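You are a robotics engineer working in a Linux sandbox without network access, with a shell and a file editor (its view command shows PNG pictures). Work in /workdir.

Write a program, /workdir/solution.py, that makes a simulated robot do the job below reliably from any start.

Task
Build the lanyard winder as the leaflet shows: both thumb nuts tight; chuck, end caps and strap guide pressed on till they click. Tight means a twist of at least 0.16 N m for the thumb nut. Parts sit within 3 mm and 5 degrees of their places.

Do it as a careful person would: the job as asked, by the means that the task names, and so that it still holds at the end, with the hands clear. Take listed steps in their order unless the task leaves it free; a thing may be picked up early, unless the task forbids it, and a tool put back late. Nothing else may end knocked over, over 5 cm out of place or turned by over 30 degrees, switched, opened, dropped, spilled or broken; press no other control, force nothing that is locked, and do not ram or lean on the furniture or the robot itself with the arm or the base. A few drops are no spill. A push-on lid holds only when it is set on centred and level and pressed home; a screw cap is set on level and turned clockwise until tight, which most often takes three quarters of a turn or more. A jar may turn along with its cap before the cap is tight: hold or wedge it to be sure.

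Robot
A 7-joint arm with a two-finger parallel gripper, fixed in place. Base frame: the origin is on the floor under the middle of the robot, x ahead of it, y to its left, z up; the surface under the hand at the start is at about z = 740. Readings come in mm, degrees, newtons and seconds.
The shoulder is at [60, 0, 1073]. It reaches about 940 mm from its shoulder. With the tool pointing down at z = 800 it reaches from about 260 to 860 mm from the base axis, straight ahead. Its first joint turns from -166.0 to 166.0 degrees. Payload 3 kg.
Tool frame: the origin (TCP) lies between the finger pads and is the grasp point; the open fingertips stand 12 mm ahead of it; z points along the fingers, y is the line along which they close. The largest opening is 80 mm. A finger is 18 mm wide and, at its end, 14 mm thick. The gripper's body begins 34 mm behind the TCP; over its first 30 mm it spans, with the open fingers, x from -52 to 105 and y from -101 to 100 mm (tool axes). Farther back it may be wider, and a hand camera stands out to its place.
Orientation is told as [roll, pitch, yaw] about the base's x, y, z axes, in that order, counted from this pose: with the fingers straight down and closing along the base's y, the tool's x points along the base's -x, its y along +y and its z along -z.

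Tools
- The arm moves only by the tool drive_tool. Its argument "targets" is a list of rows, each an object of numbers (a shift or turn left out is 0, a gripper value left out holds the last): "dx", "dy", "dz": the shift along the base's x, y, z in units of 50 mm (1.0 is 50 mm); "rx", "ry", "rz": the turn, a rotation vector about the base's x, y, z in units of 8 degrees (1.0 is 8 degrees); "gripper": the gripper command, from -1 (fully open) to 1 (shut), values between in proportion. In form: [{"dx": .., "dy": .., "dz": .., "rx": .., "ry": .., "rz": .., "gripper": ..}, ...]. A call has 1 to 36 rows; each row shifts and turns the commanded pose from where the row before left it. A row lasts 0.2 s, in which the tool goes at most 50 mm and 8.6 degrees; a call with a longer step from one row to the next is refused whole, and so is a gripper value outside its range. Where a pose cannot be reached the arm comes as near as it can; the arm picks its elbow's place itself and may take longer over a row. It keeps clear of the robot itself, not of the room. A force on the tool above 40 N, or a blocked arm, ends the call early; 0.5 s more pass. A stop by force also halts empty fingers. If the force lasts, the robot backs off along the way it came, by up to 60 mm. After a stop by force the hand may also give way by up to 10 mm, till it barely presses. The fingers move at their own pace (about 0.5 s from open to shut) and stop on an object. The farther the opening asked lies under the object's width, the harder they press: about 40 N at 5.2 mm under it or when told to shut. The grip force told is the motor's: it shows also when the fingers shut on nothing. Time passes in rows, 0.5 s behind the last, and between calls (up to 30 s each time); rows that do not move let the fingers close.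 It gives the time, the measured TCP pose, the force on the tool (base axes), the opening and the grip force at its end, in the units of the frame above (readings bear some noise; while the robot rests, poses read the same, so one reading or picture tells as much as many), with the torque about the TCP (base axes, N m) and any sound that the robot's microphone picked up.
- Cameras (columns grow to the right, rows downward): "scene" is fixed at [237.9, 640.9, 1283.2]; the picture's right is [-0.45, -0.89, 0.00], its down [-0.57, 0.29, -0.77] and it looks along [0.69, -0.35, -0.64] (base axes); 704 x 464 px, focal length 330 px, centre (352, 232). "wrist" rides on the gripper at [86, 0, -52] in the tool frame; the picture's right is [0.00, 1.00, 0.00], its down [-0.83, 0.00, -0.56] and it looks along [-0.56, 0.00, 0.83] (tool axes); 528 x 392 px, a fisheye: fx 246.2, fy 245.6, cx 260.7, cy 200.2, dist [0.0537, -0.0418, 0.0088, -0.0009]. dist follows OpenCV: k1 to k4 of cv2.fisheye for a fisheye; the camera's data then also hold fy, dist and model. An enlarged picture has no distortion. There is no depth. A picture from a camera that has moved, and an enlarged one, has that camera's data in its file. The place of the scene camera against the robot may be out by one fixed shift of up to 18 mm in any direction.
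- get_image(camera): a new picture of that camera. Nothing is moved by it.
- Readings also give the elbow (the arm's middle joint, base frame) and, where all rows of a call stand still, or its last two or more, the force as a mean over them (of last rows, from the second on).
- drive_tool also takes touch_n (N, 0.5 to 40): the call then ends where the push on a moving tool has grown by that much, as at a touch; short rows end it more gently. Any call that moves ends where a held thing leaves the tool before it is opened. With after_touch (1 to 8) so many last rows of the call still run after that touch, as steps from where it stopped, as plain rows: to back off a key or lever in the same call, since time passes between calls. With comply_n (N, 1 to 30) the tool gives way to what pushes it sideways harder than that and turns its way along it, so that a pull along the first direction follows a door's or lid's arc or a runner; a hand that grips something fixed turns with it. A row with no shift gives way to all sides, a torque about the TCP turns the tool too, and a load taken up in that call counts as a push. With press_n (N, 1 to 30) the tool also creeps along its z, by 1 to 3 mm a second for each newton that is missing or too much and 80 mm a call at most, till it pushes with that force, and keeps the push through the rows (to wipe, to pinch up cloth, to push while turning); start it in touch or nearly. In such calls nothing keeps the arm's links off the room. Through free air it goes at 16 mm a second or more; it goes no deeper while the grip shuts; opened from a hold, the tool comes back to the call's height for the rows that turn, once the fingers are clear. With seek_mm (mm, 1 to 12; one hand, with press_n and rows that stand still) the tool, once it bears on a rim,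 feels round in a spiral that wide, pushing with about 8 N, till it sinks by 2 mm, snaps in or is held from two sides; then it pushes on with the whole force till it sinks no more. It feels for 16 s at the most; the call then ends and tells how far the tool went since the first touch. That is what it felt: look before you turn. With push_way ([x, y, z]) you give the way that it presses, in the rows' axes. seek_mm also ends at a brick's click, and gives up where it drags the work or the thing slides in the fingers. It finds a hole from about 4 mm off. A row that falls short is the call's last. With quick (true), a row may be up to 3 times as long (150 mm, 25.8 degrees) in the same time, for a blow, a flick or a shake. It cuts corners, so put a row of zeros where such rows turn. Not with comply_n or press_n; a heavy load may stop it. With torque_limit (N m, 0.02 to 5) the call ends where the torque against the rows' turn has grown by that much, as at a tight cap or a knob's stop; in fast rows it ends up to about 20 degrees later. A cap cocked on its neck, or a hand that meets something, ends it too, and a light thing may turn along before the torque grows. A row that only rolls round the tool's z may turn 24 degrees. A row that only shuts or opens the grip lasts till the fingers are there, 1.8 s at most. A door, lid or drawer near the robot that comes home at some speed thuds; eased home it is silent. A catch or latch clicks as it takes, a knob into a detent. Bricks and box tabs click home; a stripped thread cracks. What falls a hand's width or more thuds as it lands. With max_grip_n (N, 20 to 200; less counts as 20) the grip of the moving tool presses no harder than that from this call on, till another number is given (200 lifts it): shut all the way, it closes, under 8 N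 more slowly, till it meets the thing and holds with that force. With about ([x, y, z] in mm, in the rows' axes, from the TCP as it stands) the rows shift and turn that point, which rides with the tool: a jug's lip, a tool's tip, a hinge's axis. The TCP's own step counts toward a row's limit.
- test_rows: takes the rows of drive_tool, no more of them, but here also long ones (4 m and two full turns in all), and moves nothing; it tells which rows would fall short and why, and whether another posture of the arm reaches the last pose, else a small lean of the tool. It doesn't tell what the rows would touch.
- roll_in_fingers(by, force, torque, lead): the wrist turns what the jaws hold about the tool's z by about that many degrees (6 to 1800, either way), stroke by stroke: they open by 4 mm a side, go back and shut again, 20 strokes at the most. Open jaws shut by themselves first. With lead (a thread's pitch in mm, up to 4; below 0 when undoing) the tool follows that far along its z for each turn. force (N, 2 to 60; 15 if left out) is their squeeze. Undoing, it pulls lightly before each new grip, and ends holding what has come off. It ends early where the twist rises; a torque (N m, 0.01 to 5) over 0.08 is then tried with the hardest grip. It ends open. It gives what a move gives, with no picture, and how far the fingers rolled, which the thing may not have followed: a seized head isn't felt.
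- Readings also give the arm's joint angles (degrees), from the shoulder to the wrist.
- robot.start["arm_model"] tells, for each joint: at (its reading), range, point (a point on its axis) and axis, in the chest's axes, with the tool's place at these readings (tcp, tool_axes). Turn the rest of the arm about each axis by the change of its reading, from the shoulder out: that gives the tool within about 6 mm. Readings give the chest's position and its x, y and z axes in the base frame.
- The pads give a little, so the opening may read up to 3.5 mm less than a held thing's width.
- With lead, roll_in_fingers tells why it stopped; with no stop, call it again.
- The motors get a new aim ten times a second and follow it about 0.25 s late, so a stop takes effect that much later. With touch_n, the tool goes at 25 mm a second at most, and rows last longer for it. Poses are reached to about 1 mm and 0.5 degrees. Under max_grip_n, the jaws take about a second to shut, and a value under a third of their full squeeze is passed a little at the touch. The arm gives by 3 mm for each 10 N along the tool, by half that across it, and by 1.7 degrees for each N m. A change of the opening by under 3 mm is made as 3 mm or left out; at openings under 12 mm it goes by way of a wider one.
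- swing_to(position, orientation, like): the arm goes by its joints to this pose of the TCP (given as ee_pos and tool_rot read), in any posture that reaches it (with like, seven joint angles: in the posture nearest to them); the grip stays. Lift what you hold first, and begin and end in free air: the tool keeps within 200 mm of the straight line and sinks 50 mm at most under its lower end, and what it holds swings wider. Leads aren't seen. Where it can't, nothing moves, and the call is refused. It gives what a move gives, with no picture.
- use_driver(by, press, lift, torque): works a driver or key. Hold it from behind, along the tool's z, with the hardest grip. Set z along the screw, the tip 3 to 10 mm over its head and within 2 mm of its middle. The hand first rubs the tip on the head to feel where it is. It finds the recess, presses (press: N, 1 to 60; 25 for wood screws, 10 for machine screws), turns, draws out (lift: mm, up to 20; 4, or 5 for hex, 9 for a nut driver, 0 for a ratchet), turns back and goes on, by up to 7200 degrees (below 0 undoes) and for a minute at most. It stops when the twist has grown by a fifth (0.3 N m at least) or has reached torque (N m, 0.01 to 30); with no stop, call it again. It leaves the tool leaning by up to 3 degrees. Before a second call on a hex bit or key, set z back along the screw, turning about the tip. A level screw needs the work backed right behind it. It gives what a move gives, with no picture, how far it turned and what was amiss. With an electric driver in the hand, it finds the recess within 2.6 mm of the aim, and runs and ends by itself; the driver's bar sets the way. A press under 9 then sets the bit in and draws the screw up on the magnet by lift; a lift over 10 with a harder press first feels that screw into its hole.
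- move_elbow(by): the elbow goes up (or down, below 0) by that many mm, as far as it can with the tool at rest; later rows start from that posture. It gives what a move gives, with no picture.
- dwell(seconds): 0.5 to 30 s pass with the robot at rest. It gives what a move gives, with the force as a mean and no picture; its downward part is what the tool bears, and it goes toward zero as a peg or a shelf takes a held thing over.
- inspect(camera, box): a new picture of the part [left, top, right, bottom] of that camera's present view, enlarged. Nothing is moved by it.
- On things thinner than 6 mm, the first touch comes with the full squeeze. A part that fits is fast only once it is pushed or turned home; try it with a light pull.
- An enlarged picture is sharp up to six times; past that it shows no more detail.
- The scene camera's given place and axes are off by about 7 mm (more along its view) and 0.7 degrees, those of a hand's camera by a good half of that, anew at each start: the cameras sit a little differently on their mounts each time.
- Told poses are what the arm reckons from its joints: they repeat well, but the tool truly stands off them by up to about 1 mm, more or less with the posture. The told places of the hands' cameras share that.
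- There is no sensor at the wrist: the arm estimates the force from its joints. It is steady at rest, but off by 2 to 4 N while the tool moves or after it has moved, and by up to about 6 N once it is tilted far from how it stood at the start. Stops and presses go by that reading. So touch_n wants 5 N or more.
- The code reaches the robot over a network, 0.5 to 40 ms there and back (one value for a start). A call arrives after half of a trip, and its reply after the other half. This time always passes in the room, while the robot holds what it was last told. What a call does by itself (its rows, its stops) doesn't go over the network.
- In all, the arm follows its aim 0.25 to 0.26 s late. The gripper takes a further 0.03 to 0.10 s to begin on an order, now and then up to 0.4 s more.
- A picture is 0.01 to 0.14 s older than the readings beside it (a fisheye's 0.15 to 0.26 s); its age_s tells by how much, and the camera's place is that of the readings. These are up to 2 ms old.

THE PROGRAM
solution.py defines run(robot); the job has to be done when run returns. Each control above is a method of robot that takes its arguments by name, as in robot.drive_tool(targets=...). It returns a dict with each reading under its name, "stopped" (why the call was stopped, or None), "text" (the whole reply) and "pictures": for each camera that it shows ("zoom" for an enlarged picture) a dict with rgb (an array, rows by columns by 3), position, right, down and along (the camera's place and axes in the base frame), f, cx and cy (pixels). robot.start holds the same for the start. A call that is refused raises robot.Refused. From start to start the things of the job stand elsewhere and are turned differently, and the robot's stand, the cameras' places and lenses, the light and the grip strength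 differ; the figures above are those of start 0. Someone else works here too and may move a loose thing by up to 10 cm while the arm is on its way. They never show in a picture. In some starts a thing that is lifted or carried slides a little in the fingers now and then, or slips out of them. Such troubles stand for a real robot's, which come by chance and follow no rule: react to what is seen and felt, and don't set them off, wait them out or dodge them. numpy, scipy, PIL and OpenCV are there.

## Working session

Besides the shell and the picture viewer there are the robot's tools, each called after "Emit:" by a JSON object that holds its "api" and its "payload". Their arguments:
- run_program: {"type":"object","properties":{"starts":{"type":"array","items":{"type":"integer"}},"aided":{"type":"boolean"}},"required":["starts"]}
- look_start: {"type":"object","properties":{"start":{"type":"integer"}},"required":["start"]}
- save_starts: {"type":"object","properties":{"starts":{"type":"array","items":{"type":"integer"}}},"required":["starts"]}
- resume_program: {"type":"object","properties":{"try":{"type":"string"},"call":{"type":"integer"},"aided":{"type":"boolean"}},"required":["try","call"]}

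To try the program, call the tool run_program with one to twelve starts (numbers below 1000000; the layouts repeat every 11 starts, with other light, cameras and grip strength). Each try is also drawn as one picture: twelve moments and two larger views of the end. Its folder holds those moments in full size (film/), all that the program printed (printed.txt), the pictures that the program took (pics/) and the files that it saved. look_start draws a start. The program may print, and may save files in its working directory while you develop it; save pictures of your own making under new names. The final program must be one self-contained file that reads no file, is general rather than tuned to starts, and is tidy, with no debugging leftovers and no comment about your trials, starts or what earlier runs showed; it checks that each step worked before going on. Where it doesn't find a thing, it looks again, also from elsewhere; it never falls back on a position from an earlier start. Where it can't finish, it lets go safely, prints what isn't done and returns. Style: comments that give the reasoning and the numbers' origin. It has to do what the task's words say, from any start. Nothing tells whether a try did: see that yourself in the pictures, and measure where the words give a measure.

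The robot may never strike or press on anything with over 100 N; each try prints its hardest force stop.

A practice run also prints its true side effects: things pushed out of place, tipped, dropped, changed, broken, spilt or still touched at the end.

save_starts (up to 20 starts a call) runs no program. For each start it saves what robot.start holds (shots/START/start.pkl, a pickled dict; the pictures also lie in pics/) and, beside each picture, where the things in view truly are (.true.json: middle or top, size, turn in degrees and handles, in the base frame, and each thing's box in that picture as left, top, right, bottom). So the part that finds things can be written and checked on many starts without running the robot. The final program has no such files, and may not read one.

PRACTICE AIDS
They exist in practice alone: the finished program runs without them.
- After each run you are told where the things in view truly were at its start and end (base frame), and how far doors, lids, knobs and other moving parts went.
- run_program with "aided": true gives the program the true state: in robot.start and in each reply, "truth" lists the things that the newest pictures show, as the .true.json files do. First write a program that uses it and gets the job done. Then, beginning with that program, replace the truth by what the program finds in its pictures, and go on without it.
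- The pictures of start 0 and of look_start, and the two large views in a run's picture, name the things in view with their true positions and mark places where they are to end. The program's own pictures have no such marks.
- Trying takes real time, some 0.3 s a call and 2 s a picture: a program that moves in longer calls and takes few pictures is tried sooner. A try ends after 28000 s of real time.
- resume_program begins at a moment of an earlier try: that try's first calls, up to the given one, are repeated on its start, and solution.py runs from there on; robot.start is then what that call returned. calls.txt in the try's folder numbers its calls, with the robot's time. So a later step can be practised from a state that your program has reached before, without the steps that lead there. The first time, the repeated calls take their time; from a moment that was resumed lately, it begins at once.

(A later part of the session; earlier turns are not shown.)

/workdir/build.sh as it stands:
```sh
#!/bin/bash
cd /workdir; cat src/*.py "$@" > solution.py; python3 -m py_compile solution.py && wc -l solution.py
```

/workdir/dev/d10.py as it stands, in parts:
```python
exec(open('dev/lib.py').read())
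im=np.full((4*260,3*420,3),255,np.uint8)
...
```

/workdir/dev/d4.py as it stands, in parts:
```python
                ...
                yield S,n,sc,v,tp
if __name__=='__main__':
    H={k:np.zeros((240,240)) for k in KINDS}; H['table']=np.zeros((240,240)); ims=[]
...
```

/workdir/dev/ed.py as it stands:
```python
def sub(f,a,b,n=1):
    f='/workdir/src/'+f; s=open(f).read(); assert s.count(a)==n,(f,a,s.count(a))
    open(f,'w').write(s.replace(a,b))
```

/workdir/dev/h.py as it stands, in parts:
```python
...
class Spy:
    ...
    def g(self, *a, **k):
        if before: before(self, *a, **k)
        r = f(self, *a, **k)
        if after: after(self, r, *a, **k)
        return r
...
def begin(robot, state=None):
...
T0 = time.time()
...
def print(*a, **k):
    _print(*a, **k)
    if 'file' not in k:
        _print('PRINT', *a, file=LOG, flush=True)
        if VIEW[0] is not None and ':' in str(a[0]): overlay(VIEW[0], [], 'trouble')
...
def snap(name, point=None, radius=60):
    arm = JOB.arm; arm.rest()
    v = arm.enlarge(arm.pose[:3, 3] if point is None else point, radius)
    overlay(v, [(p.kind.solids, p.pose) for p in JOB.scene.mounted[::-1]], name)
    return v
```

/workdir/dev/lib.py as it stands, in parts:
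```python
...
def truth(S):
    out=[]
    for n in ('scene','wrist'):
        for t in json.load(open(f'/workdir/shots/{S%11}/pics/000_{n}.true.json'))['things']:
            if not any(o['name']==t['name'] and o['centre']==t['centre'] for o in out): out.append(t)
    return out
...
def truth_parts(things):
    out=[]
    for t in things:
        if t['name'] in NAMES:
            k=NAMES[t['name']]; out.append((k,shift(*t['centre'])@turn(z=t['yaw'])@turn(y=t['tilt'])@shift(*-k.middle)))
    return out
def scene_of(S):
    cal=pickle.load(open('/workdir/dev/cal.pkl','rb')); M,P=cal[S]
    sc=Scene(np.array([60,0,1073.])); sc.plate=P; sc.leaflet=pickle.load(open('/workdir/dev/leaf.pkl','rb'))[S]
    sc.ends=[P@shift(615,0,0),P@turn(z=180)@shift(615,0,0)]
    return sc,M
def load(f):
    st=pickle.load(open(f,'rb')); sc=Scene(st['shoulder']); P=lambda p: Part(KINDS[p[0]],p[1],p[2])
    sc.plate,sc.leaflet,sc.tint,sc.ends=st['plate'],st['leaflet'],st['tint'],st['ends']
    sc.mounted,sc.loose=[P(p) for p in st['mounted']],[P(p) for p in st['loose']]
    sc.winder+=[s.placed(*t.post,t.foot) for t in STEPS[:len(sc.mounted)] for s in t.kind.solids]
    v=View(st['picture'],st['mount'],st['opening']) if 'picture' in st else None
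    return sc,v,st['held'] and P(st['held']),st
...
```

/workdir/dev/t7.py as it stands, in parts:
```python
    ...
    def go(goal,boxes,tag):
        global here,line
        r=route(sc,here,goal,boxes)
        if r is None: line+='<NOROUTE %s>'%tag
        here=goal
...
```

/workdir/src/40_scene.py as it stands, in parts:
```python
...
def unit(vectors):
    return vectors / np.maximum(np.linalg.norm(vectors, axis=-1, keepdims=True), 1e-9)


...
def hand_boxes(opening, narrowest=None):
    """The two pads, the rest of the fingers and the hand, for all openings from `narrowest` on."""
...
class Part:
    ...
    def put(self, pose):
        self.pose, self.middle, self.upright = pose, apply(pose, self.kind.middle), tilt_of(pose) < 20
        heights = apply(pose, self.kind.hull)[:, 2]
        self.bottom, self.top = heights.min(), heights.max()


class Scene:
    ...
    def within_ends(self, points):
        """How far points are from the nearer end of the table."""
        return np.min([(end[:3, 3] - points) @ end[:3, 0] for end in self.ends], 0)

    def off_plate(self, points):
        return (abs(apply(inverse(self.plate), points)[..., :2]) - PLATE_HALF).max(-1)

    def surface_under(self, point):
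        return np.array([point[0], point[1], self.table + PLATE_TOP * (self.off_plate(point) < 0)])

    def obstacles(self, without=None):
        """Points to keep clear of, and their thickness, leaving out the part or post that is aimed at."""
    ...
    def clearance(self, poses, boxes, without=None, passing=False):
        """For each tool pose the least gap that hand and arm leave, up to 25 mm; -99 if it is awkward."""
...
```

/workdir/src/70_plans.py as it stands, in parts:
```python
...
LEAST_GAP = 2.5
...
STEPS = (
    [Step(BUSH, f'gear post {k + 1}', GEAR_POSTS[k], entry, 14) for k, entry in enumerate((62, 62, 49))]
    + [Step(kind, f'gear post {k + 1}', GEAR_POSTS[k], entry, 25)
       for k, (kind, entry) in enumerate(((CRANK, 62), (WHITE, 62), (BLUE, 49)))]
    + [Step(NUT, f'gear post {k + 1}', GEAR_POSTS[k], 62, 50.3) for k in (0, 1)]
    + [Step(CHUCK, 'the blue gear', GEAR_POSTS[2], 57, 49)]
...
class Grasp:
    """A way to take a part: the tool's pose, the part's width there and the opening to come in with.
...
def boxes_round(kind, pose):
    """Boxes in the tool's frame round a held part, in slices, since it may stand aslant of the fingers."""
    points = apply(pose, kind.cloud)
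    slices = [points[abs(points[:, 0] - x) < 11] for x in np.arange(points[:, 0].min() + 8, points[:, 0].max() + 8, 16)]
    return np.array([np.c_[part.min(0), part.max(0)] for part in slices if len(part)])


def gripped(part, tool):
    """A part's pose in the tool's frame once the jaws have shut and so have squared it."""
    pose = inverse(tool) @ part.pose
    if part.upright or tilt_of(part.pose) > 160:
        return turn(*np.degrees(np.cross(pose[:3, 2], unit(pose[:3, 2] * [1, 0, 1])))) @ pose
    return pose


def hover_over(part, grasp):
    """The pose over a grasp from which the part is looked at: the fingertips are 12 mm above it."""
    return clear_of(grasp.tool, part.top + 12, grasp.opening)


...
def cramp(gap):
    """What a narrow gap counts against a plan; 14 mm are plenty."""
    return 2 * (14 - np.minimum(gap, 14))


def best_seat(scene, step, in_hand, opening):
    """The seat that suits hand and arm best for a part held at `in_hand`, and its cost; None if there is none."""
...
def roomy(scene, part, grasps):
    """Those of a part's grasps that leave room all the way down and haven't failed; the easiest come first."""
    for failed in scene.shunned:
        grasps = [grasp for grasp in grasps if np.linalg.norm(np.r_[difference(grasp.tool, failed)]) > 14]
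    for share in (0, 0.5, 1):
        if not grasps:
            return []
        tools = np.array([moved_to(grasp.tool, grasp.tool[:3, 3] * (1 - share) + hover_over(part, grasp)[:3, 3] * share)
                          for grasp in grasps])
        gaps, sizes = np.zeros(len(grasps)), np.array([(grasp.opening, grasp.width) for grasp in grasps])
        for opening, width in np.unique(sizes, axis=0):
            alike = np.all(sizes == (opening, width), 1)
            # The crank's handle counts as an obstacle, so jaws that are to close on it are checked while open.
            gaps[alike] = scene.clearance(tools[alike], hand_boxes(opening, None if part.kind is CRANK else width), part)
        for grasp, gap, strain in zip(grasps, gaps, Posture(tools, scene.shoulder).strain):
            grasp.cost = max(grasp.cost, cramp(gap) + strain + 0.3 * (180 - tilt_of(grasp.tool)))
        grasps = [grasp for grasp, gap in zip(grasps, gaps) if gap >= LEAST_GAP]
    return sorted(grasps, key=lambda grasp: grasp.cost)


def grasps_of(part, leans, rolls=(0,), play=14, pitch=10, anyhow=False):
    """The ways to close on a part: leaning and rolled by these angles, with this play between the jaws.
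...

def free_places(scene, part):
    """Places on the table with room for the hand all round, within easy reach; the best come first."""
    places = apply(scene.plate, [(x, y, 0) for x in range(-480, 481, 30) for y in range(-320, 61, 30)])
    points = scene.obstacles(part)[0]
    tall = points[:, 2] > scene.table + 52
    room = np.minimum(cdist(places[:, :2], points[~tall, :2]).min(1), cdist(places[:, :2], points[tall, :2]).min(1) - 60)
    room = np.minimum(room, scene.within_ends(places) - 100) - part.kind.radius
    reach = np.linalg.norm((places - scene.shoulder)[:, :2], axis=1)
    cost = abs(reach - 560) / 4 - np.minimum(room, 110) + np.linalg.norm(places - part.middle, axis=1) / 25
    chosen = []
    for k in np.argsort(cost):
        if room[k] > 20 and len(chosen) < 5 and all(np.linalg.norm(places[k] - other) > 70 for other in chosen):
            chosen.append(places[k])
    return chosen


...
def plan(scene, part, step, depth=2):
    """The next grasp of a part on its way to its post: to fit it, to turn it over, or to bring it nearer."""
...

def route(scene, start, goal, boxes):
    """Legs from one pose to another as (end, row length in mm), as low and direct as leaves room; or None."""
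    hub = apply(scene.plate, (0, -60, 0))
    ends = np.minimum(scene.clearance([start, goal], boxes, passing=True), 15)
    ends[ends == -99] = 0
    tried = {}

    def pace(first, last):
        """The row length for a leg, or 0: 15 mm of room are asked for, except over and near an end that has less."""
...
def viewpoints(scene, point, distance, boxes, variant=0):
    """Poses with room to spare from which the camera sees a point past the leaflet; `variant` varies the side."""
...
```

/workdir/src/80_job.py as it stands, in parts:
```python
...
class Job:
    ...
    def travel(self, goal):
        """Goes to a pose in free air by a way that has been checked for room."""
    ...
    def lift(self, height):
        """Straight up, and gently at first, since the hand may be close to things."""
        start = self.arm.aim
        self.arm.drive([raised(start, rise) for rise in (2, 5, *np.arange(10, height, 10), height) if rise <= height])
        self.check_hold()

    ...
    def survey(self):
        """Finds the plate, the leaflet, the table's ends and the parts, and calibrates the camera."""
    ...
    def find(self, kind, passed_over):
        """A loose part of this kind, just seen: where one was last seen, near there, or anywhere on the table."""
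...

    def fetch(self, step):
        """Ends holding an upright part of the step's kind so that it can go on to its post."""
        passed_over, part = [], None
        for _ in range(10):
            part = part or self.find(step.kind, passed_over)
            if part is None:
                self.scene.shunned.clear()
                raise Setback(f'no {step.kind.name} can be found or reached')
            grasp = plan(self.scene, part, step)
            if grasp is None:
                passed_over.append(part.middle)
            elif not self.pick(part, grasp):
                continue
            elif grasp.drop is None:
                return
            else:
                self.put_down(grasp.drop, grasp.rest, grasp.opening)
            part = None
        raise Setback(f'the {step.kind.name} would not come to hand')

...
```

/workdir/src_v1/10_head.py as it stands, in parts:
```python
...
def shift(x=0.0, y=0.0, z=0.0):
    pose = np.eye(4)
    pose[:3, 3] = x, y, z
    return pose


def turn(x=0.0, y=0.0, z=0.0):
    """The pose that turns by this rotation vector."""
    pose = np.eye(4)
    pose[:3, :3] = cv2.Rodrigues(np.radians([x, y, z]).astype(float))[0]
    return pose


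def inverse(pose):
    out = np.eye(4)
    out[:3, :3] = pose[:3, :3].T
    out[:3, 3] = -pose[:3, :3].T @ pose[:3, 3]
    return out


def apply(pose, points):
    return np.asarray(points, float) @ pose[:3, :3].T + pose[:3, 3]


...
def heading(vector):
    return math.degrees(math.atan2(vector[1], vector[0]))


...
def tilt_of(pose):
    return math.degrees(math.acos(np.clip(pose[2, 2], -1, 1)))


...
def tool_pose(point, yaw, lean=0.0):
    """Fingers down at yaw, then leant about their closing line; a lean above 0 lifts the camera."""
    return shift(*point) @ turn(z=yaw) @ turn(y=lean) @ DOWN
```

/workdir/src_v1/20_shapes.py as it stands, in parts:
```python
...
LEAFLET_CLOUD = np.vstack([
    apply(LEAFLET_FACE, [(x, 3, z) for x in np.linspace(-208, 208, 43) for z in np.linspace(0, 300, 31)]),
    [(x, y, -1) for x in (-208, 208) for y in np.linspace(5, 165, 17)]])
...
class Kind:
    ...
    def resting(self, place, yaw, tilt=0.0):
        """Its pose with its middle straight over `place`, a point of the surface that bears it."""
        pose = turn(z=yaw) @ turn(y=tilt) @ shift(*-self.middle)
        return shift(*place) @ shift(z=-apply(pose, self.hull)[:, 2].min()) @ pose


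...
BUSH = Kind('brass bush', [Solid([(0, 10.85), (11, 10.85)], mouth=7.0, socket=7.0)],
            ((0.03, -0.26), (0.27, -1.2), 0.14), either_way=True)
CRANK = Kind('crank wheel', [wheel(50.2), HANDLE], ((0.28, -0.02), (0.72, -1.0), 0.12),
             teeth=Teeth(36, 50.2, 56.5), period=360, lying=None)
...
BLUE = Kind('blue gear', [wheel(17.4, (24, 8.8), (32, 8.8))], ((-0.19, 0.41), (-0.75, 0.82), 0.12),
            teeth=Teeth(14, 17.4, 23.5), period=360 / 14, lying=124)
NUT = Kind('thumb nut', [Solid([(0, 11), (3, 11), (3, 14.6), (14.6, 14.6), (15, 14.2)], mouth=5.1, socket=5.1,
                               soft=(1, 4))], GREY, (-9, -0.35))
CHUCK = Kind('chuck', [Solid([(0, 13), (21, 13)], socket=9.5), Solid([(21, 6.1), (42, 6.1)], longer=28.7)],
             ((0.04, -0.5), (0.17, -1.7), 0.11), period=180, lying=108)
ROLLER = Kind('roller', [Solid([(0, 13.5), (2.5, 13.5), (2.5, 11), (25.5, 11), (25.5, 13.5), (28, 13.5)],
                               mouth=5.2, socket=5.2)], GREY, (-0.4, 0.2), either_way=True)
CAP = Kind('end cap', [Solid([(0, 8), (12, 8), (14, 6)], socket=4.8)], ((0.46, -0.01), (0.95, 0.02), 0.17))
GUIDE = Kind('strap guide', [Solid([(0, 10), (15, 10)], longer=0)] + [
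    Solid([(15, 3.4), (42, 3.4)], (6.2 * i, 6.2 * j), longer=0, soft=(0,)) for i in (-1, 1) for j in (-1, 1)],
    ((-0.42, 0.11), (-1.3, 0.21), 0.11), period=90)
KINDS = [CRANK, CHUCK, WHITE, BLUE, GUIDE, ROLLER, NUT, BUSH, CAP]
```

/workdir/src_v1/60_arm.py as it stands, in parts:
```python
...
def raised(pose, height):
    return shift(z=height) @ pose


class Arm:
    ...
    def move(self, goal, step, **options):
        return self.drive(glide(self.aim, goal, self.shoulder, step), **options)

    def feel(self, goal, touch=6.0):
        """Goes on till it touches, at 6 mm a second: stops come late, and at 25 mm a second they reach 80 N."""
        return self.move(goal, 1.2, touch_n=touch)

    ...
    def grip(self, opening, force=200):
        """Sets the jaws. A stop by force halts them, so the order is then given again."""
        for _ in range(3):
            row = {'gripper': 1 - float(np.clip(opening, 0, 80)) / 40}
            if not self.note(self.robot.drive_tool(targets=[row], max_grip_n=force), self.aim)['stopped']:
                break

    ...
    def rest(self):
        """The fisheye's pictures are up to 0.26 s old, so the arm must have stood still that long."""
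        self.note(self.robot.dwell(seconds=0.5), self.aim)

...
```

View /workdir/v/a.png

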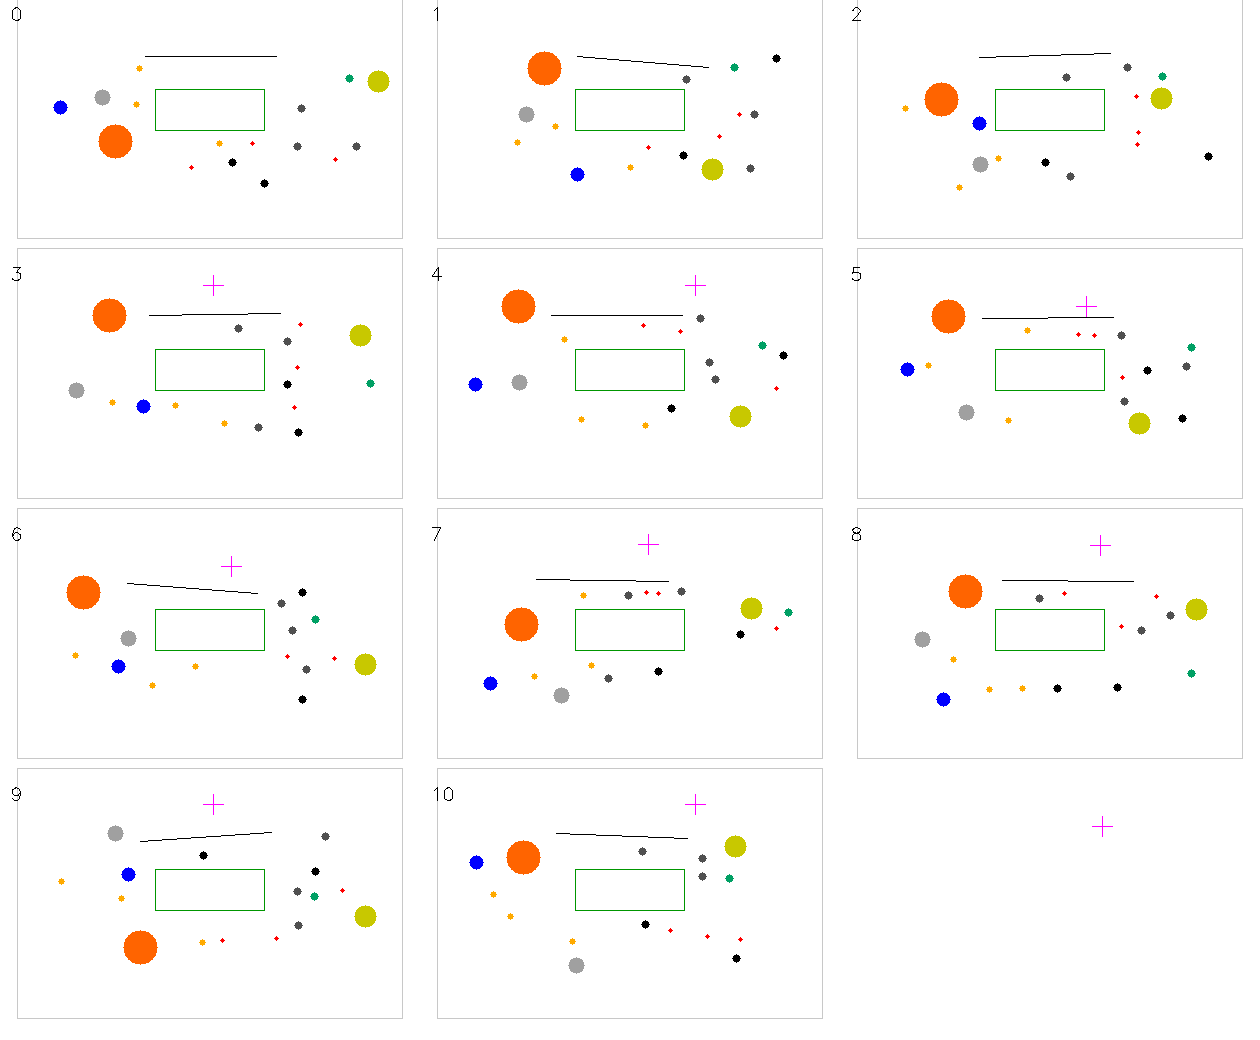

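```bash
cd /workdir && cat > dev/t8.py <<'E'
exec(open('dev/lib.py').read())
POOL={k:[] for k in KINDS}
for S in range(11,22):
    sc,M=scene_of(S)
    for k,T in truth_parts(truth(S)): POOL[k].append(apply(inverse(sc.plate),apply(T,k.middle))[:2])
def layout(seed):
    rng=np.random.default_rng(seed); sc,M=scene_of(11+seed%11); o,_=scene_of(11+int(rng.integers(11)))
    sc.leaflet=sc.plate@inverse(o.plate)@o.leaflet
    leaf=apply(sc.leaflet,LEAFLET_CLOUD)[:,:2]; P=[]
    for k in KINDS:
        for _ in range(sum(s.kind is k for s in STEPS)):
            while 1:
                uv=POOL[k][rng.integers(len(POOL[k]))]+rng.uniform(-60,60,2)
                p=Part(k,k.resting(apply(sc.plate,(*uv,0)),rng.uniform(0,360),k.lying if k in(CHUCK,GUIDE) else 0),1.2); c=apply(p.pose,k.cloud)
                r=np.linalg.norm((p.middle-sc.shoulder)[:2])
                if 360<r<895 and sc.off_plate(c).min()>18 and cdist(c[:,:2],leaf).min()>22 and all(cdist(c[:,:2],q).min()>18 for q in P) and abs(uv[0])<545: break
            P.append(c[:,:2]); sc.loose.append(p)
    return sc,rng
def work(sc,step,here):
    """plans one step; gives the text of what is odd, and the hand's pose"""
    txt=''; passed=[]
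    def go(goal,boxes,tag):
        nonlocal here,txt
        r=route(sc,here,goal,boxes)
        if r is None: txt+=' <NOROUTE %s>'%tag; return False
        here=goal; return True
    ps=sorted([p for p in sc.loose if p.kind is step.kind],key=lambda p:np.linalg.norm(p.middle-here[:3,3])); part=ps[0]
    for n in range(8):
        uv=apply(inverse(sc.plate),part.middle).round()
        if not any(route(sc,here,vp,hand_boxes(40)) and go(vp,hand_boxes(40),'view') for vp in viewpoints(sc,part.middle,286,hand_boxes(40))): txt+=' <NOVIEW %s>'%uv
        t=time.time(); g=plan(sc,part,step); dt=time.time()-t
        if dt>6: txt+=' %.0fs'%dt
        if g is None:
            passed.append(part); rest=[p for p in ps if p not in passed]
            if rest: part=rest[0]; txt+=' pass'; continue
            txt+=' FAIL %s r=%.0f t%.0f'%(uv,np.linalg.norm((part.middle-sc.shoulder)[:2]),tilt_of(part.pose)); break
        if not go(hover_over(part,g),hand_boxes(g.opening),'hover'): sc.shunned.append(g.tool); continue
        sc.shunned.clear()
        ih=gripped(part,g.tool); hb=np.concatenate([hand_boxes(g.width),boxes_round(part.kind,ih)])
        sc.loose.remove(part); here=raised(hover_over(part,g),10)
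        if g.drop is None:
            seat,c=best_seat(sc,step,ih,g.width+8)
            if seat is None: txt+=' <NOSEAT>'; sc.loose.append(part); break
            go(raised(seat,step.rise+14)@inverse(ih),hb,'seat'); sc.mounted.append(Part(step.kind,seat))
            here=raised(here,max(step.entry,step.foot+step.kind.height)+sc.table+28-here[2,3]); return txt,here
        go(raised(g.drop,30)@inverse(ih),hb,'drop'); sc.loose.append(part); part.put(g.rest)
        here=raised(here,max(part.top+28-here[2,3],-10))
    else: txt+=' LOOP'
    sc.loose.remove(part); sc.mounted.append(Part(step.kind,sc.plate@shift(*step.post,step.foot)))
    return txt,here
if __name__=='__main__':
  for seed in range(*map(int,sys.argv[1:])):
    sc,rng=layout(seed); here=tool_pose((420,0,1100),0); line=''; T0=time.time()
    for i,step in enumerate(STEPS):
        txt,here=work(sc,step,here)
        if txt: line+=' %d %s:%s;'%(i,step.kind.name,txt)
    print(seed,line,'%.0fs'%(time.time()-T0),flush=True)
E
(OMP_NUM_THREADS=1 timeout 560 python dev/t8.py 0 200 2 > v/t8_0.txt 2>&1 & OMP_NUM_THREADS=1 timeout 560 python dev/t8.py 1 200 2 > v/t8_1.txt 2>&1; wait); cat v/t8_*.txt | wc -l; cat v/t8_*.txt | grep ':' | cut -c1-220
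```

```text
161
0  15 strap guide: FAIL [533. -25.  10.] r=748 t90; 5s
2  8 chuck: FAIL [511.  71.  12.] r=802 t108; 6s
10  15 strap guide: FAIL [310. 191.  10.] r=778 t90; 8s
14  2 brass bush: FAIL [-465.   88.    5.] r=891 t0; 8 chuck: FAIL [489. 140.  12.] r=876 t108; 5s
32  4 white gear: FAIL [-289.  230.   12.] r=886 t0; 7s
36  7 thumb nut: FAIL [458. 165.   7.] r=884 t0; 8s
74  5 blue gear: FAIL [-493.  -28.   16.] r=892 t0; 8 chuck: FAIL [543.  32.  12.] r=759 t108; 4s
86  5 blue gear: FAIL [-454.  119.   16.] r=893 t0; 5s
90  2 brass bush: FAIL [-510.    7.    5.] r=892 t0; 6s
118  2 brass bush: FAIL [-505.  -47.    5.] r=889 t0; 8s
124  7 thumb nut: FAIL [411. 195.   7.] r=891 t0; 5s
134  2 brass bush: FAIL [-521.  -21.    5.] r=882 t0; 7s
21  8 chuck: FAIL [528.  30.  12.] r=724 t108; 6s
31  12 end cap: pass; 13 end cap: pass; 14 end cap: FAIL [112.  91.   7.] r=703 t0; 15 strap guide: <NOROUTE hover>; 19s
33  3 crank wheel: FAIL [-350.  253.   25.] r=889 t0; 6s
53  5 blue gear: FAIL [-480.  103.   16.] r=895 t0; 6s
67  2 brass bush: FAIL [-428.   51.    5.] r=884 t0; 8s
73  2 brass bush: FAIL [-474.    2.    5.] r=884 t0; 6s
75  7 thumb nut: FAIL [421. 206.   7.] r=893 t0; 8 chuck: FAIL [499. 116.  12.] r=848 t108; 11s
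89  3 crank wheel: FAIL [-349.  133.   25.] r=891 t0; 6s
107  2 brass bush: FAIL [-465.  -10.    5.] r=885 t0; 8s
117  4 white gear: FAIL [-468.   15.   12.] r=888 t0; 7s
129  2 brass bush: FAIL [-441.   20.    5.] r=889 t0; 7 thumb nut: FAIL [416. 221.   7.] r=884 t0; 6s
135  15 strap guide: FAIL [512.  88.  10.] r=842 t90; 6s
157  15 strap guide: FAIL [502. 143.  10.] r=885 t90; 6s
```

```bash
cd /workdir && cat > dev/d11.py <<'E'
exec(open('dev/lib.py').read())
rows=[]
for S in range(11,22):
    sc,M=scene_of(S)
    for k,T in truth_parts(truth(S)):
        m=apply(T,k.middle); rows.append((round(np.linalg.norm((m-sc.shoulder)[:2])),round(np.linalg.norm(m[:2])),S%11,k.name,apply(inverse(sc.plate),m)[:2].round().tolist(),m[:2].round().tolist()))
rows.sort(reverse=True)
for r in rows[:14]+rows[-3:]: print(r)
print([r[2:5] for r in rows if r[4][0]>470])
E
python dev/d11.py; python - <<'E'
import pickle
for s in range(11):
    st=pickle.load(open(f'/workdir/shots/{s}/start.pkl','rb')); print(s,st['chest position'],st['arm_model']['point'][0],st['ee_pos'])
E
```

```text
(891, 948, 3, 'crank wheel', [-321.0, 175.0], [902.0, -291.0])
(885, 929, 10, 'blue gear', [-492.0, 87.0], [709.0, 601.0])
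(878, 929, 5, 'crank wheel', [-324.0, 172.0], [792.0, 485.0])
(870, 924, 4, 'crank wheel', [-358.0, 204.0], [824.0, 417.0])
(869, 927, 8, 'crank wheel', [-270.0, 123.0], [900.0, -221.0])
(869, 924, 9, 'white gear', [-302.0, 180.0], [851.0, 361.0])
(858, 918, 2, 'brass bush', [-463.0, 4.0], [917.0, -36.0])
(846, 895, 1, 'crank wheel', [-274.0, 133.0], [754.0, 483.0])
(845, 863, 3, 'chuck', [483.0, 109.0], [288.0, -814.0])
(841, 897, 9, 'roller', [369.0, 172.0], [842.0, -310.0])
(839, 887, 0, 'chuck', [540.0, 91.0], [711.0, -530.0])
(835, 876, 5, 'blue gear', [-457.0, 1.0], [621.0, 618.0])
(833, 880, 9, 'brass bush', [-474.0, 28.0], [699.0, 534.0])
(829, 889, 8, 'white gear', [-408.0, -31.0], [889.0, -15.0])
(381, 441, 0, 'end cap', [-60.0, -185.0], [435.0, 70.0])
(375, 434, 1, 'chuck', [264.0, -189.0], [431.0, -54.0])
(365, 420, 0, 'thumb nut', [175.0, -234.0], [386.0, -165.0])
[(3, 'chuck', [483.0, 109.0]), (0, 'chuck', [540.0, 91.0]), (4, 'thumb nut', [492.0, 46.0]), (3, 'strap guide', [513.0, -42.0]), (7, 'strap guide', [507.0, 56.0]), (9, 'chuck', [498.0, -84.0]), (6, 'chuck', [498.0, -110.0]), (2, 'thumb nut', [507.0, -148.0])]
0 [-0.1, -0.0, 1072.8] [60.0, 0.0, 0.0] [497.8, -113.9, 1008.9]
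1 [-0.0, -0.0, 1073.0] [60.0, 0.0, 0.0] [550.0, -15.5, 1016.2]
2 [0.1, -0.0, 1073.0] [60.0, 0.0, 0.0] [501.7, -164.8, 1080.9]
3 [-0.1, 0.1, 1072.9] [60.0, 0.0, 0.0] [195.1, -464.9, 1049.0]
4 [0.1, 0.1, 1073.0] [60.0, 0.0, 0.0] [299.3, -270.0, 995.3]
5 [-0.2, -0.1, 1073.0] [60.0, 0.0, 0.0] [376.0, 415.4, 1042.8]
6 [0.2, -0.1, 1073.1] [60.0, 0.0, 0.0] [467.3, 130.6, 1027.7]
7 [-0.1, 0.1, 1073.0] [60.0, 0.0, 0.0] [407.1, 269.6, 1063.7]
8 [-0.0, 0.0, 1073.1] [60.0, 0.0, 0.0] [415.3, -205.1, 1059.1]
9 [-0.1, -0.1, 1072.9] [60.0, 0.0, 0.0] [389.9, -336.0, 1024.5]
10 [-0.1, 0.2, 1073.1] [60.0, 0.0, 0.0] [417.4, 247.4, 1033.9]
```

```bash
cd /workdir && cat > dev/t9.py <<'E'
exec(open('dev/t8.py').read().split("if __name__")[0])
from collections import Counter
for seed,i in ((0,15),(2,8),(10,15),(14,8),(74,8),(21,8),(75,8),(135,15),(157,15)):
    sc,rng=layout(seed); step=STEPS[i]
    for s in STEPS[:i]:
        sc.loose.remove(next(p for p in sc.loose if p.kind is s.kind)); sc.mounted.append(Part(s.kind,sc.plate@shift(*s.post,s.foot)))
    part=next(p for p in sc.loose if p.kind is step.kind)
    gs=grasps_of(part,np.arange(-45,46,5),anyhow=True,play=9)
    print(seed,step.kind.name,apply(inverse(sc.plate),part.middle).round(),'axis',round(heading((inverse(sc.plate)@part.pose)[:,2])),'bearing',round(heading(inverse(sc.plate)[:3,:3]@(part.middle-sc.shoulder))),'roomy',len(roomy(sc,part,gs)))
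    for k in range(4):
        G=gs[k*19:k*19+19]; print('   ',' '.join('%3.0f'%min(sc.clearance([g.tool,hover_over(part,g)],hand_boxes(g.opening,g.width),part)) for g in G))
E
python dev/t9.py
```

```text
0 strap guide [533. -25.  10.] axis -48 bearing 46 roomy 0
    -99 -99 -99 -99 -99 -99 -99 -99 -29 -33 -41 -49 -56 -64 -71 -77 -83 -91 -102
    -102 -91 -80 -68 -57 -52 -47 -41 -36 -30 -25 -20 -15 -11  -9  -6  -4  -2   0
    -99 -99 -99 -99 -99  -1  -5 -11 -16 -22 -28 -35 -99 -99 -99 -99 -99 -99 -99
    -99 -99 -99 -99 -99 -99 -99 -41 -32 -23 -19 -15 -10  -5 -99 -99 -99 -99 -99
2 chuck [511.  71.  12.] axis 155 bearing 61 roomy 0
    -99 -99 -99 -99 -99 -99 -99 -99 -99 -99 -99 -99 -99 -99 -99 -99 -99 -99 -99
    -99 -99 -99 -99 -99 -99 -99 -99 -99 -99 -99 -99 -99 -99 -99 -99 -99 -99 -99
    -99 -99 -99 -99 -99 -99 -99 -99 -99 -99 -18 -15 -13 -10  -7 -99 -99 -99 -99
    -99 -99 -99 -99   1  -1  -4  -8 -11 -99 -99 -99 -99 -99 -99 -99 -99 -99 -99
10 strap guide [310. 191.  10.] axis -83 bearing 75 roomy 0
    -99 -99 -99 -99 -99 -99 -99 -99 -99 -99 -99 -99 -99 -99 -99 -99 -99 -99 -99
    -99 -99 -99 -99  -3  -5  -6  -6  -6  -6  -6 -99 -99 -99 -99 -99 -99 -99 -99
    -99 -99 -99  -6  -6  -6  -6  -6  -6  -6  -6  -6 -99 -99 -99 -99 -99 -99 -99
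    -99 -99 -99 -99 -99 -99 -99  -5  -6  -6  -6  -6  -6  -6  -6  -6  -6  -9 -13
14 chuck [489. 140.  12.] axis 33 bearing 61 roomy 0
    -99 -99 -99 -99 -99 -99 -99 -99 -99 -99 -99 -99 -99 -99 -99 -99 -99 -99 -99
    -99 -99 -99 -99 -99 -99 -99 -99 -99 -99 -99 -99 -99 -99 -99 -99 -99 -99 -99
    -99 -99 -99 -99 -99 -99 -99 -99 -99 -99 -99 -99 -99 -99 -99 -99 -99 -99 -99
    -99 -99 -99 -99 -99 -99 -99 -99 -99 -99 -99 -99 -99 -99 -99 -99 -99 -99 -99
74 chuck [543.  32.  12.] axis 44 bearing 60 roomy 0
    -99 -99 -99 -99 -20 -23 -27 -32 -37 -43 -49 -99 -99 -99 -99 -99 -99 -99 -99
    -99 -99 -99 -99 -99 -99 -99 -99 -53 -45 -40 -36 -31 -26 -22 -99 -99 -99 -99
    -116 -105 -93 -81 -68 -59 -54 -48 -42 -35 -30 -25 -20 -16 -13 -99 -99 -99 -99
    -99 -99 -99 -99 -99 -99 -99 -99 -99 -99 -46 -55 -63 -70 -78 -84 -93 -105 -116
21 chuck [528.  30.  12.] axis 38 bearing 55 roomy 0
    -99 -99 -99 -99 -99  -0  -5 -11 -16 -22 -29 -36 -42 -99 -99 -99 -99 -99 -99
    -99 -99 -99 -99 -99 -99 -50 -41 -36 -31 -27 -23 -18 -12 -99 -99 -99 -99 -99
    -86 -76 -66 -55 -51 -46 -42 -37 -31 -26 -22 -17 -13  -8  -6  -4  -2   0   2
    -99 -99 -99 -99 -99 -99 -99 -99 -99 -99 -37 -45 -52 -58 -65 -71 -76 -81 -86
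75 chuck [499. 116.  12.] axis 71 bearing 59 roomy 2
    -99 -99  -5   5   5 -99 -99 -99 -99 -99 -99 -99 -99 -99 -99 -99 -99 -99 -99
    -99 -99 -99 -99 -99 -99 -99 -99 -99 -99 -99 -99 -99 -99 -99 -99 -99 -99 -99
    -99 -99 -99 -99 -99 -99 -99 -99 -99 -99 -99 -99 -99 -99 -99 -99 -99 -99 -99
    -99 -99 -99 -99 -99 -99 -99 -99 -99 -99 -99 -99 -99 -99 -99 -99 -99 -99 -99
135 strap guide [512.  88.  10.] axis -113 bearing 58 roomy 0
    -99 -99 -99 -99 -99 -99 -99 -99 -99 -99 -99 -99 -15 -12 -99 -99 -99 -99 -99
    -99 -99 -99   0  -1  -3  -6 -99 -99 -99 -99 -99 -99 -99 -99 -99 -99 -99 -99
    -99 -99 -99 -99 -99 -99 -99 -99 -99 -99 -99 -99 -99 -99 -99 -99 -99 -99 -99
    -99 -99 -99 -99 -99 -99 -99 -99 -99 -99 -99 -99 -99 -99 -99 -99 -99 -99 -99
157 strap guide [502. 143.  10.] axis 57 bearing 61 roomy 0
    -99 -99 -99 -99 -99 -99 -99 -99 -99 -99 -99 -99 -99 -99 -99 -99 -99 -99 -99
    -99 -99 -99 -99 -99 -99 -99 -99 -99 -99 -99 -99 -99 -99 -99 -99 -99 -99 -99
    -99 -99 -99 -99 -99 -99 -99 -99 -99 -99 -99 -99 -99 -99 -99 -99 -99 -99 -99
    -99 -99 -99 -99 -99 -99 -99 -99 -99 -99 -99 -99 -99 -99 -99 -99 -99 -99 -99
```

```bash
cd /workdir && python - <<'E'
exec(open('dev/ed.py').read())
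f='70_plans.py'
sub(f,'''def free_places(scene, part):
    """Places on the table with room for the hand all round, within easy reach; the best come first."""
    places = apply(scene.plate, [(x, y, 0) for x in range(-480, 481, 30) for y in range(-320, 61, 30)])
    points = scene.obstacles(part)[0]
    tall = points[:, 2] > scene.table + 52
    room = np.minimum(cdist(places[:, :2], points[~tall, :2]).min(1), cdist(places[:, :2], points[tall, :2]).min(1) - 60)
    room = np.minimum(room, scene.within_ends(places) - 100) - part.kind.radius
    reach = np.linalg.norm((places - scene.shoulder)[:, :2], axis=1)
    cost = abs(reach - 560) / 4 - np.minimum(room, 110) + np.linalg.norm(places - part.middle, axis=1) / 25
    chosen = []
''','''def rate_places(scene, part, places):
    """The room that a part would have at each place, and a cost that also counts the reach and the way there."""
    points = scene.obstacles(part)[0]
    tall = points[:, 2] > scene.table + 52
    room = np.minimum(cdist(places[:, :2], points[~tall, :2]).min(1), cdist(places[:, :2], points[tall, :2]).min(1) - 60)
    room = np.minimum(room, scene.within_ends(places) - 100) - part.kind.radius
    # From 780 mm on, the hand has to lean outward to get there.
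    reach = np.linalg.norm((places - scene.shoulder)[:, :2], axis=1)
    return room, (abs(reach - 560) / 4 + np.maximum(reach - 780, 0) - np.minimum(room, 110)
                  + np.linalg.norm(places - part.middle, axis=1) / 25)


def free_places(scene, part):
    """Places on the table with room for the hand all round, within easy reach; the best come first."""
    places = apply(scene.plate, [(x, y, 0) for x in range(-480, 481, 30) for y in range(-320, 61, 30)])
    room, cost = rate_places(scene, part, places)
    chosen = []
''')
sub(f,'''def route(scene, start, goal, boxes):''','''def plan_to_drag(scene, part):
    """For a part that no grasp gets at: a pose with the shut fingertips on its top, and a shift toward room; or None."""
    cloud = apply(part.pose, part.kind.cloud)
    top = np.r_[part.middle[:2], cloud[np.linalg.norm((cloud - part.middle)[:, :2], axis=1) < 15, 2].max()]
    inward, touches = unit((scene.shoulder - top) * [1, 1, 0]), []
    for nearer, yaw, lean, roll in itertools.product((0, min(part.kind.radius / 3, 10)), range(0, 360, 12),
                                                     range(-48, 49, 12), (0, -12, 12, -24, 24)):
        tool = tool_pose(top + nearer * inward, yaw, lean) @ turn(x=roll)
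        # The lowest edge or corner of the fingertips, 18 x 28 mm, is what touches.
        touches.append(Grasp(tool @ shift(*np.sign(tool[2, :2].round(2)) * (9, 14), -12.2), 0, 0))
        touches[-1].cost = 3 * nearer + abs(roll)
    touches = sorted(roomy(scene, part, touches), key=lambda touch: touch.cost)[:40]
    shifts = np.array([turn(z=way)[:3, 0] * length for way in range(0, 360, 15) for length in (35, 70)])
    others = scene.obstacles(part)[0]
    others = others[(others[:, 2] > part.bottom + 2) & (np.linalg.norm(others - top, axis=1) < 170)]
    others = np.vstack([others, scene.shoulder])

    def gap(step):
        return min(cdist(cloud + step, others).min(), 7)

    for step in shifts[np.argsort(rate_places(scene, part, scene.surface_under(top) + shifts)[1])]:
        way = np.linspace(0, step, 8)[1:]
        if min(map(gap, way)) > gap(0) - 1:
            for touch in touches:
                if scene.clearance([shift(*x) @ touch.tool for x in way], hand_boxes(0), part).min() >= LEAST_GAP:
                    return touch, step
    return None


def route(scene, start, goal, boxes):''')
sub(f,'''    for share in (0, 0.5, 1):
        if not grasps:
            return []
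''','''    handicaps = {grasp: grasp.cost for grasp in grasps}
    for share in (0, 0.5, 1):
        if not grasps:
            return []
''')
sub(f,"grasp.cost = max(grasp.cost, cramp(gap) + strain + 0.3 * (180 - tilt_of(grasp.tool)))","grasp.cost = max(grasp.cost, handicaps[grasp] + cramp(gap) + strain + 0.3 * (180 - tilt_of(grasp.tool)))")
sub(f,"    touches = sorted(roomy(scene, part, touches), key=lambda touch: touch.cost)[:40]\n","    touches = roomy(scene, part, touches)[:40]\n")
s=open('dev/t8.py').read()
s=s.replace('''        if g is None:
            passed''','''        if g is None:
            t=time.time(); d=plan_to_drag(sc,part)
            if d:
                g,x=d; txt+=' drag(r%.0f t%.0f c%.0f %s %.0fs)'%(np.linalg.norm((part.middle-sc.shoulder)[:2]),180-tilt_of(g.tool),g.cost,(inverse(sc.plate)[:3,:3]@x)[:2].round(),time.time()-t)
                if not go(hover_over(part,g),hand_boxes(0),'hover'): sc.shunned.append(g.tool); continue
                part.put(shift(*x)@part.pose); here=shift(*x)@here; continue
            passed''').replace("range(*map(int,sys.argv[1:]))","eval(sys.argv[1])")
open('dev/t8.py','w').write(s)
E
export OMP_NUM_THREADS=1; (python dev/t8.py "0,2,10,14,32,36,74,86,90,118,124,134" > v/t8_0.txt 2>&1 & python dev/t8.py "21,31,33,53,67,73,75,89,107,117,129,135,157" > v/t8_1.txt 2>&1; wait); cat v/t8_*.txt | cut -c1-260
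```

```text
0  15 strap guide: drag(r748 t0 c2 [-68. -18.] 0s); 6s
2  8 chuck: drag(r802 t12 c7 [-50. -49.] 1s); 8s
10  15 strap guide: drag(r778 t48 c19 [ 61. -35.] 1s); 10s
14  2 brass bush: drag(r891 t49 c53 [-18. -68.] 0s); 8 chuck: drag(r876 t36 c22 [-61. -35.] 0s); 7s
32  4 white gear: drag(r886 t52 c98 [-18. -68.] 0s); 8s
36  7 thumb nut: drag(r884 t49 c40 [-35. -61.] 0s); 9s
74  5 blue gear: drag(r892 t49 c40 [ 61. -35.] 0s); 8 chuck: drag(r759 t12 c9 [-50. -49.] 0s); 7s
86  5 blue gear: drag(r893 t49 c40 [ 61. -35.] 0s); 7s
90  2 brass bush: FAIL [-510.    7.    5.] r=892 t0; 7s
118  2 brass bush: drag(r889 t49 c50 [ 49. -50.] 0s); 8s
124  7 thumb nut: drag(r891 t49 c60 [ -0. -70.] 0s); 7s
134  2 brass bush: drag(r882 t49 c72 [ 68. -18.] 0s); 8s
21  8 chuck: drag(r724 t0 c2 [-68. -18.] 1s); 7s
31  12 end cap: pass; 13 end cap: pass; 14 end cap: FAIL [112.  91.   7.] r=703 t0; 15 strap guide: <NOROUTE hover>; 26s
33  3 crank wheel: drag(r889 t48 c56 [-18. -68.] 0s) <NOROUTE hover>; 9s
53  5 blue gear: drag(r895 t48 c51 [ 61. -35.] 0s); 8s
67  2 brass bush: drag(r884 t38 c64 [35.  0.] 0s); 10s
73  2 brass bush: drag(r884 t48 c39 [ 35. -61.] 0s); 7s
75  7 thumb nut: drag(r893 t49 c55 [-18. -68.] 0s); 8 chuck: drag(r848 t24 c14 [-49. -50.] 1s); 13s
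89  3 crank wheel: drag(r891 t48 c57 [ 18. -68.] 0s); 7s
107  2 brass bush: drag(r885 t52 c82 [ 18. -68.] 0s); 9s
117  4 white gear: drag(r888 t49 c40 [ 61. -35.] 0s); 8s
129  2 brass bush: FAIL [-441.   20.    5.] r=889 t0; 7 thumb nut: drag(r884 t36 c39 [-68. -18.] 0s); 9s
135  15 strap guide: drag(r842 t24 c14 [-61. -35.] 0s); 7s
157  15 strap guide: drag(r885 t48 c29 [-61. -35.] 0s); 7s
```

```bash
cd /workdir && python - <<'E'
exec(open('dev/ed.py').read())
f='80_job.py'
sub(f,'''    def fetch(self, step):''','''    def drag(self, part, touch, way):
        """Draws a part along the table, with the shut fingertips on its top."""
        arm = self.arm
        self.scene.shunned.append(touch.tool)
        arm.grip(0, 20)
        self.travel(hover_over(part, touch))
        if arm.move(raised(touch.tool, 5), 4, touch_n=10) and not arm.feel(raised(touch.tool, -8), 5):
            # The arm gives by some 5 mm for each 10 N, so this presses with 8 N.
            arm.move(raised(arm.aim, -4), 1.5)
            arm.move(shift(*way) @ arm.aim, 5)
            part.put(shift(*way) @ part.pose)
        self.lift(30)

    def fetch(self, step):''')
sub(f,'''            if grasp is None:
                passed_over.append(part.middle)
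''','''            if grasp is None:
                dragging = plan_to_drag(self.scene, part)
                if dragging:
                    self.drag(part, *dragging)
                else:
                    passed_over.append(part.middle)
''')
E
cat > dev/r10.py <<'E'
def run(robot):
    job = begin(robot); sc = job.scene
    job.survey()
    for kind in (BLUE, BUSH, CRANK, CAP, ROLLER, NUT, CHUCK, GUIDE):
        try:
            part = job.find(kind, [])
            for n in range(2):
                touch, way = plan_to_drag(sc, part); was = part.middle.copy()
                if n:  # as leant as at the far limit
                    bearing = heading(part.middle - sc.shoulder)
                    tool = tool_pose(apply(touch.tool, (*-np.sign(touch.tool[2, :2].round(2)) * (9, 14), 12.2)), bearing, -45)
                    cands = [tool_pose(tool[:3, 3], bearing + y, l) for y, l in ((0, -45), (0, 45), (180, 45), (180, -45))]
                    cands = [Grasp(t @ shift(*np.sign(t[2, :2].round(2)) * (9, 14), -12.2), 0, 0) for t in cands if t[:3, 2] @ (part.middle - sc.shoulder) * 1 > 0 and (t[:2, 2] @ (part.middle - sc.shoulder)[:2]) > 0]
                    cands = roomy(sc, part, cands)
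                    if not cands: break
                    touch = cands[0]; way = unit((sc.shoulder - part.middle) * [1, 1, 0]) * 30
                job.drag(part, touch, way); sc.shunned.clear()
                snap('dragged', part.middle, 70)
                part = job.find(kind, [])
                print('DRAG', kind.name, 'r %.0f' % np.linalg.norm((was - sc.shoulder)[:2]), 'tilt %.0f' % (180 - tilt_of(touch.tool)), 'asked', way, 'got', part.middle - was, 'tilt %.0f' % tilt_of(part.pose))
        except Exception: print(traceback.format_exc())
E
./build.sh dev/h.py dev/r10.py
```

```text
2063 solution.py
```

Emit:
{"api": "run_program", "payload": {"starts": [21]}}

```text
start 21: the program ran to its end; ended at 263 s after 172 calls; force stops 1, the hardest at 40 N; side effects: none; picture: runs/025_start21/film.png
truly, at the start (base frame, mm): brass bush middle [607.0, 547.0, 745.0], turned 121.0 degrees; brass bush middle [538.0, 493.0, 745.0], turned 51.0 degrees; brass bush middle [455.0, 295.0, 745.0], turned -134.0 degrees; crank wheel middle [725.0, 449.0, 765.0], turned 173.0 degrees; white gear middle [379.0, 281.0, 752.0], turned 62.0 degrees; blue gear middle [709.0, 601.0, 756.0], turned -4.0 degrees; guide roller middle [722.0, -123.0, 754.0], turned 107.0 degrees; guide roller middle [663.0, -122.0, 754.0], turned -88.0 degrees; guide roller middle [745.0, 69.0, 754.0], turned -9.0 degrees; thumb nut middle [402.0, -230.0, 747.0], turned 140.0 degrees; thumb nut middle [511.0, 60.0, 747.0], turned 6.0 degrees; card chuck middle [760.0, -228.0, 752.0], turned -158.0 degrees; end cap middle [492.0, -20.0, 747.0], turned -64.0 degrees; end cap middle [472.0, -138.0, 747.0], turned -11.0 degrees; end cap middle [461.0, -243.0, 747.0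], turned -64.0 degrees; strap guide middle [657.0, -211.0, 750.0], turned -146.0 degrees
truly, at the end (base frame, mm): brass bush middle [607.0, 547.0, 745.0], turned 121.0 degrees; brass bush middle [488.0, 444.0, 745.0], turned 51.0 degrees; brass bush middle [455.0, 295.0, 745.0], turned -134.0 degrees; crank wheel middle [666.0, 416.0, 765.0], turned 173.0 degrees; white gear middle [379.0, 281.0, 752.0], turned 62.0 degrees; blue gear middle [675.0, 542.0, 756.0], turned -4.0 degrees; guide roller middle [722.0, -123.0, 754.0], turned 107.0 degrees; guide roller middle [605.0, -156.0, 754.0], turned -88.0 degrees; guide roller middle [745.0, 69.0, 754.0], turned -9.0 degrees; thumb nut middle [338.0, -249.0, 747.0], turned 140.0 degrees; thumb nut middle [511.0, 60.0, 747.0], turned 6.0 degrees; card chuck middle [752.0, -228.0, 752.0], turned -157.0 degrees; end cap middle [470.0, -26.0, 747.0], turned -64.0 degrees; end cap middle [472.0, -138.0, 747.0], turned -11.0 degrees; end cap middle [461.0, -243.0, 747.0], turned -64.0 degrees; strap guide middle [626.0, -267.0, 750.0], turned -145.0 degrees
DRAG blue gear r 885 tilt 48 asked [-35.   -60.62   0.  ] got [-33.82 -58.95  -0.02] tilt 0
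DRAG brass bush r 687 tilt 0 asked [-49.5 -49.5   0. ] got [-49.19 -48.66   0.  ] tilt 0
DRAG crank wheel r 803 tilt 12 asked [-60.62 -35.     0.  ] got [-58.71 -33.54  -0.02] tilt 0
DRAG end cap r 433 tilt 12 asked [-67.61 -18.12   0.  ] got [-22.22  -5.94   0.  ] tilt 0
DRAG roller r 617 tilt 0 asked [-60.62 -35.     0.  ] got [-57.65 -34.69  -0.  ] tilt 0
DRAG thumb nut r 413 tilt 12 asked [-67.61 -18.12   0.  ] got [-63.7  -18.02  -0.  ] tilt 0
DRAG chuck r 737 tilt 0 asked [ 24.75 -24.75   0.  ] got [-8.65 -0.46 -0.05] tilt 108
DRAG strap guide r 634 tilt 0 asked [-35.   -60.62   0.  ] got [-30.69 -56.45  -0.01] tilt 90
```

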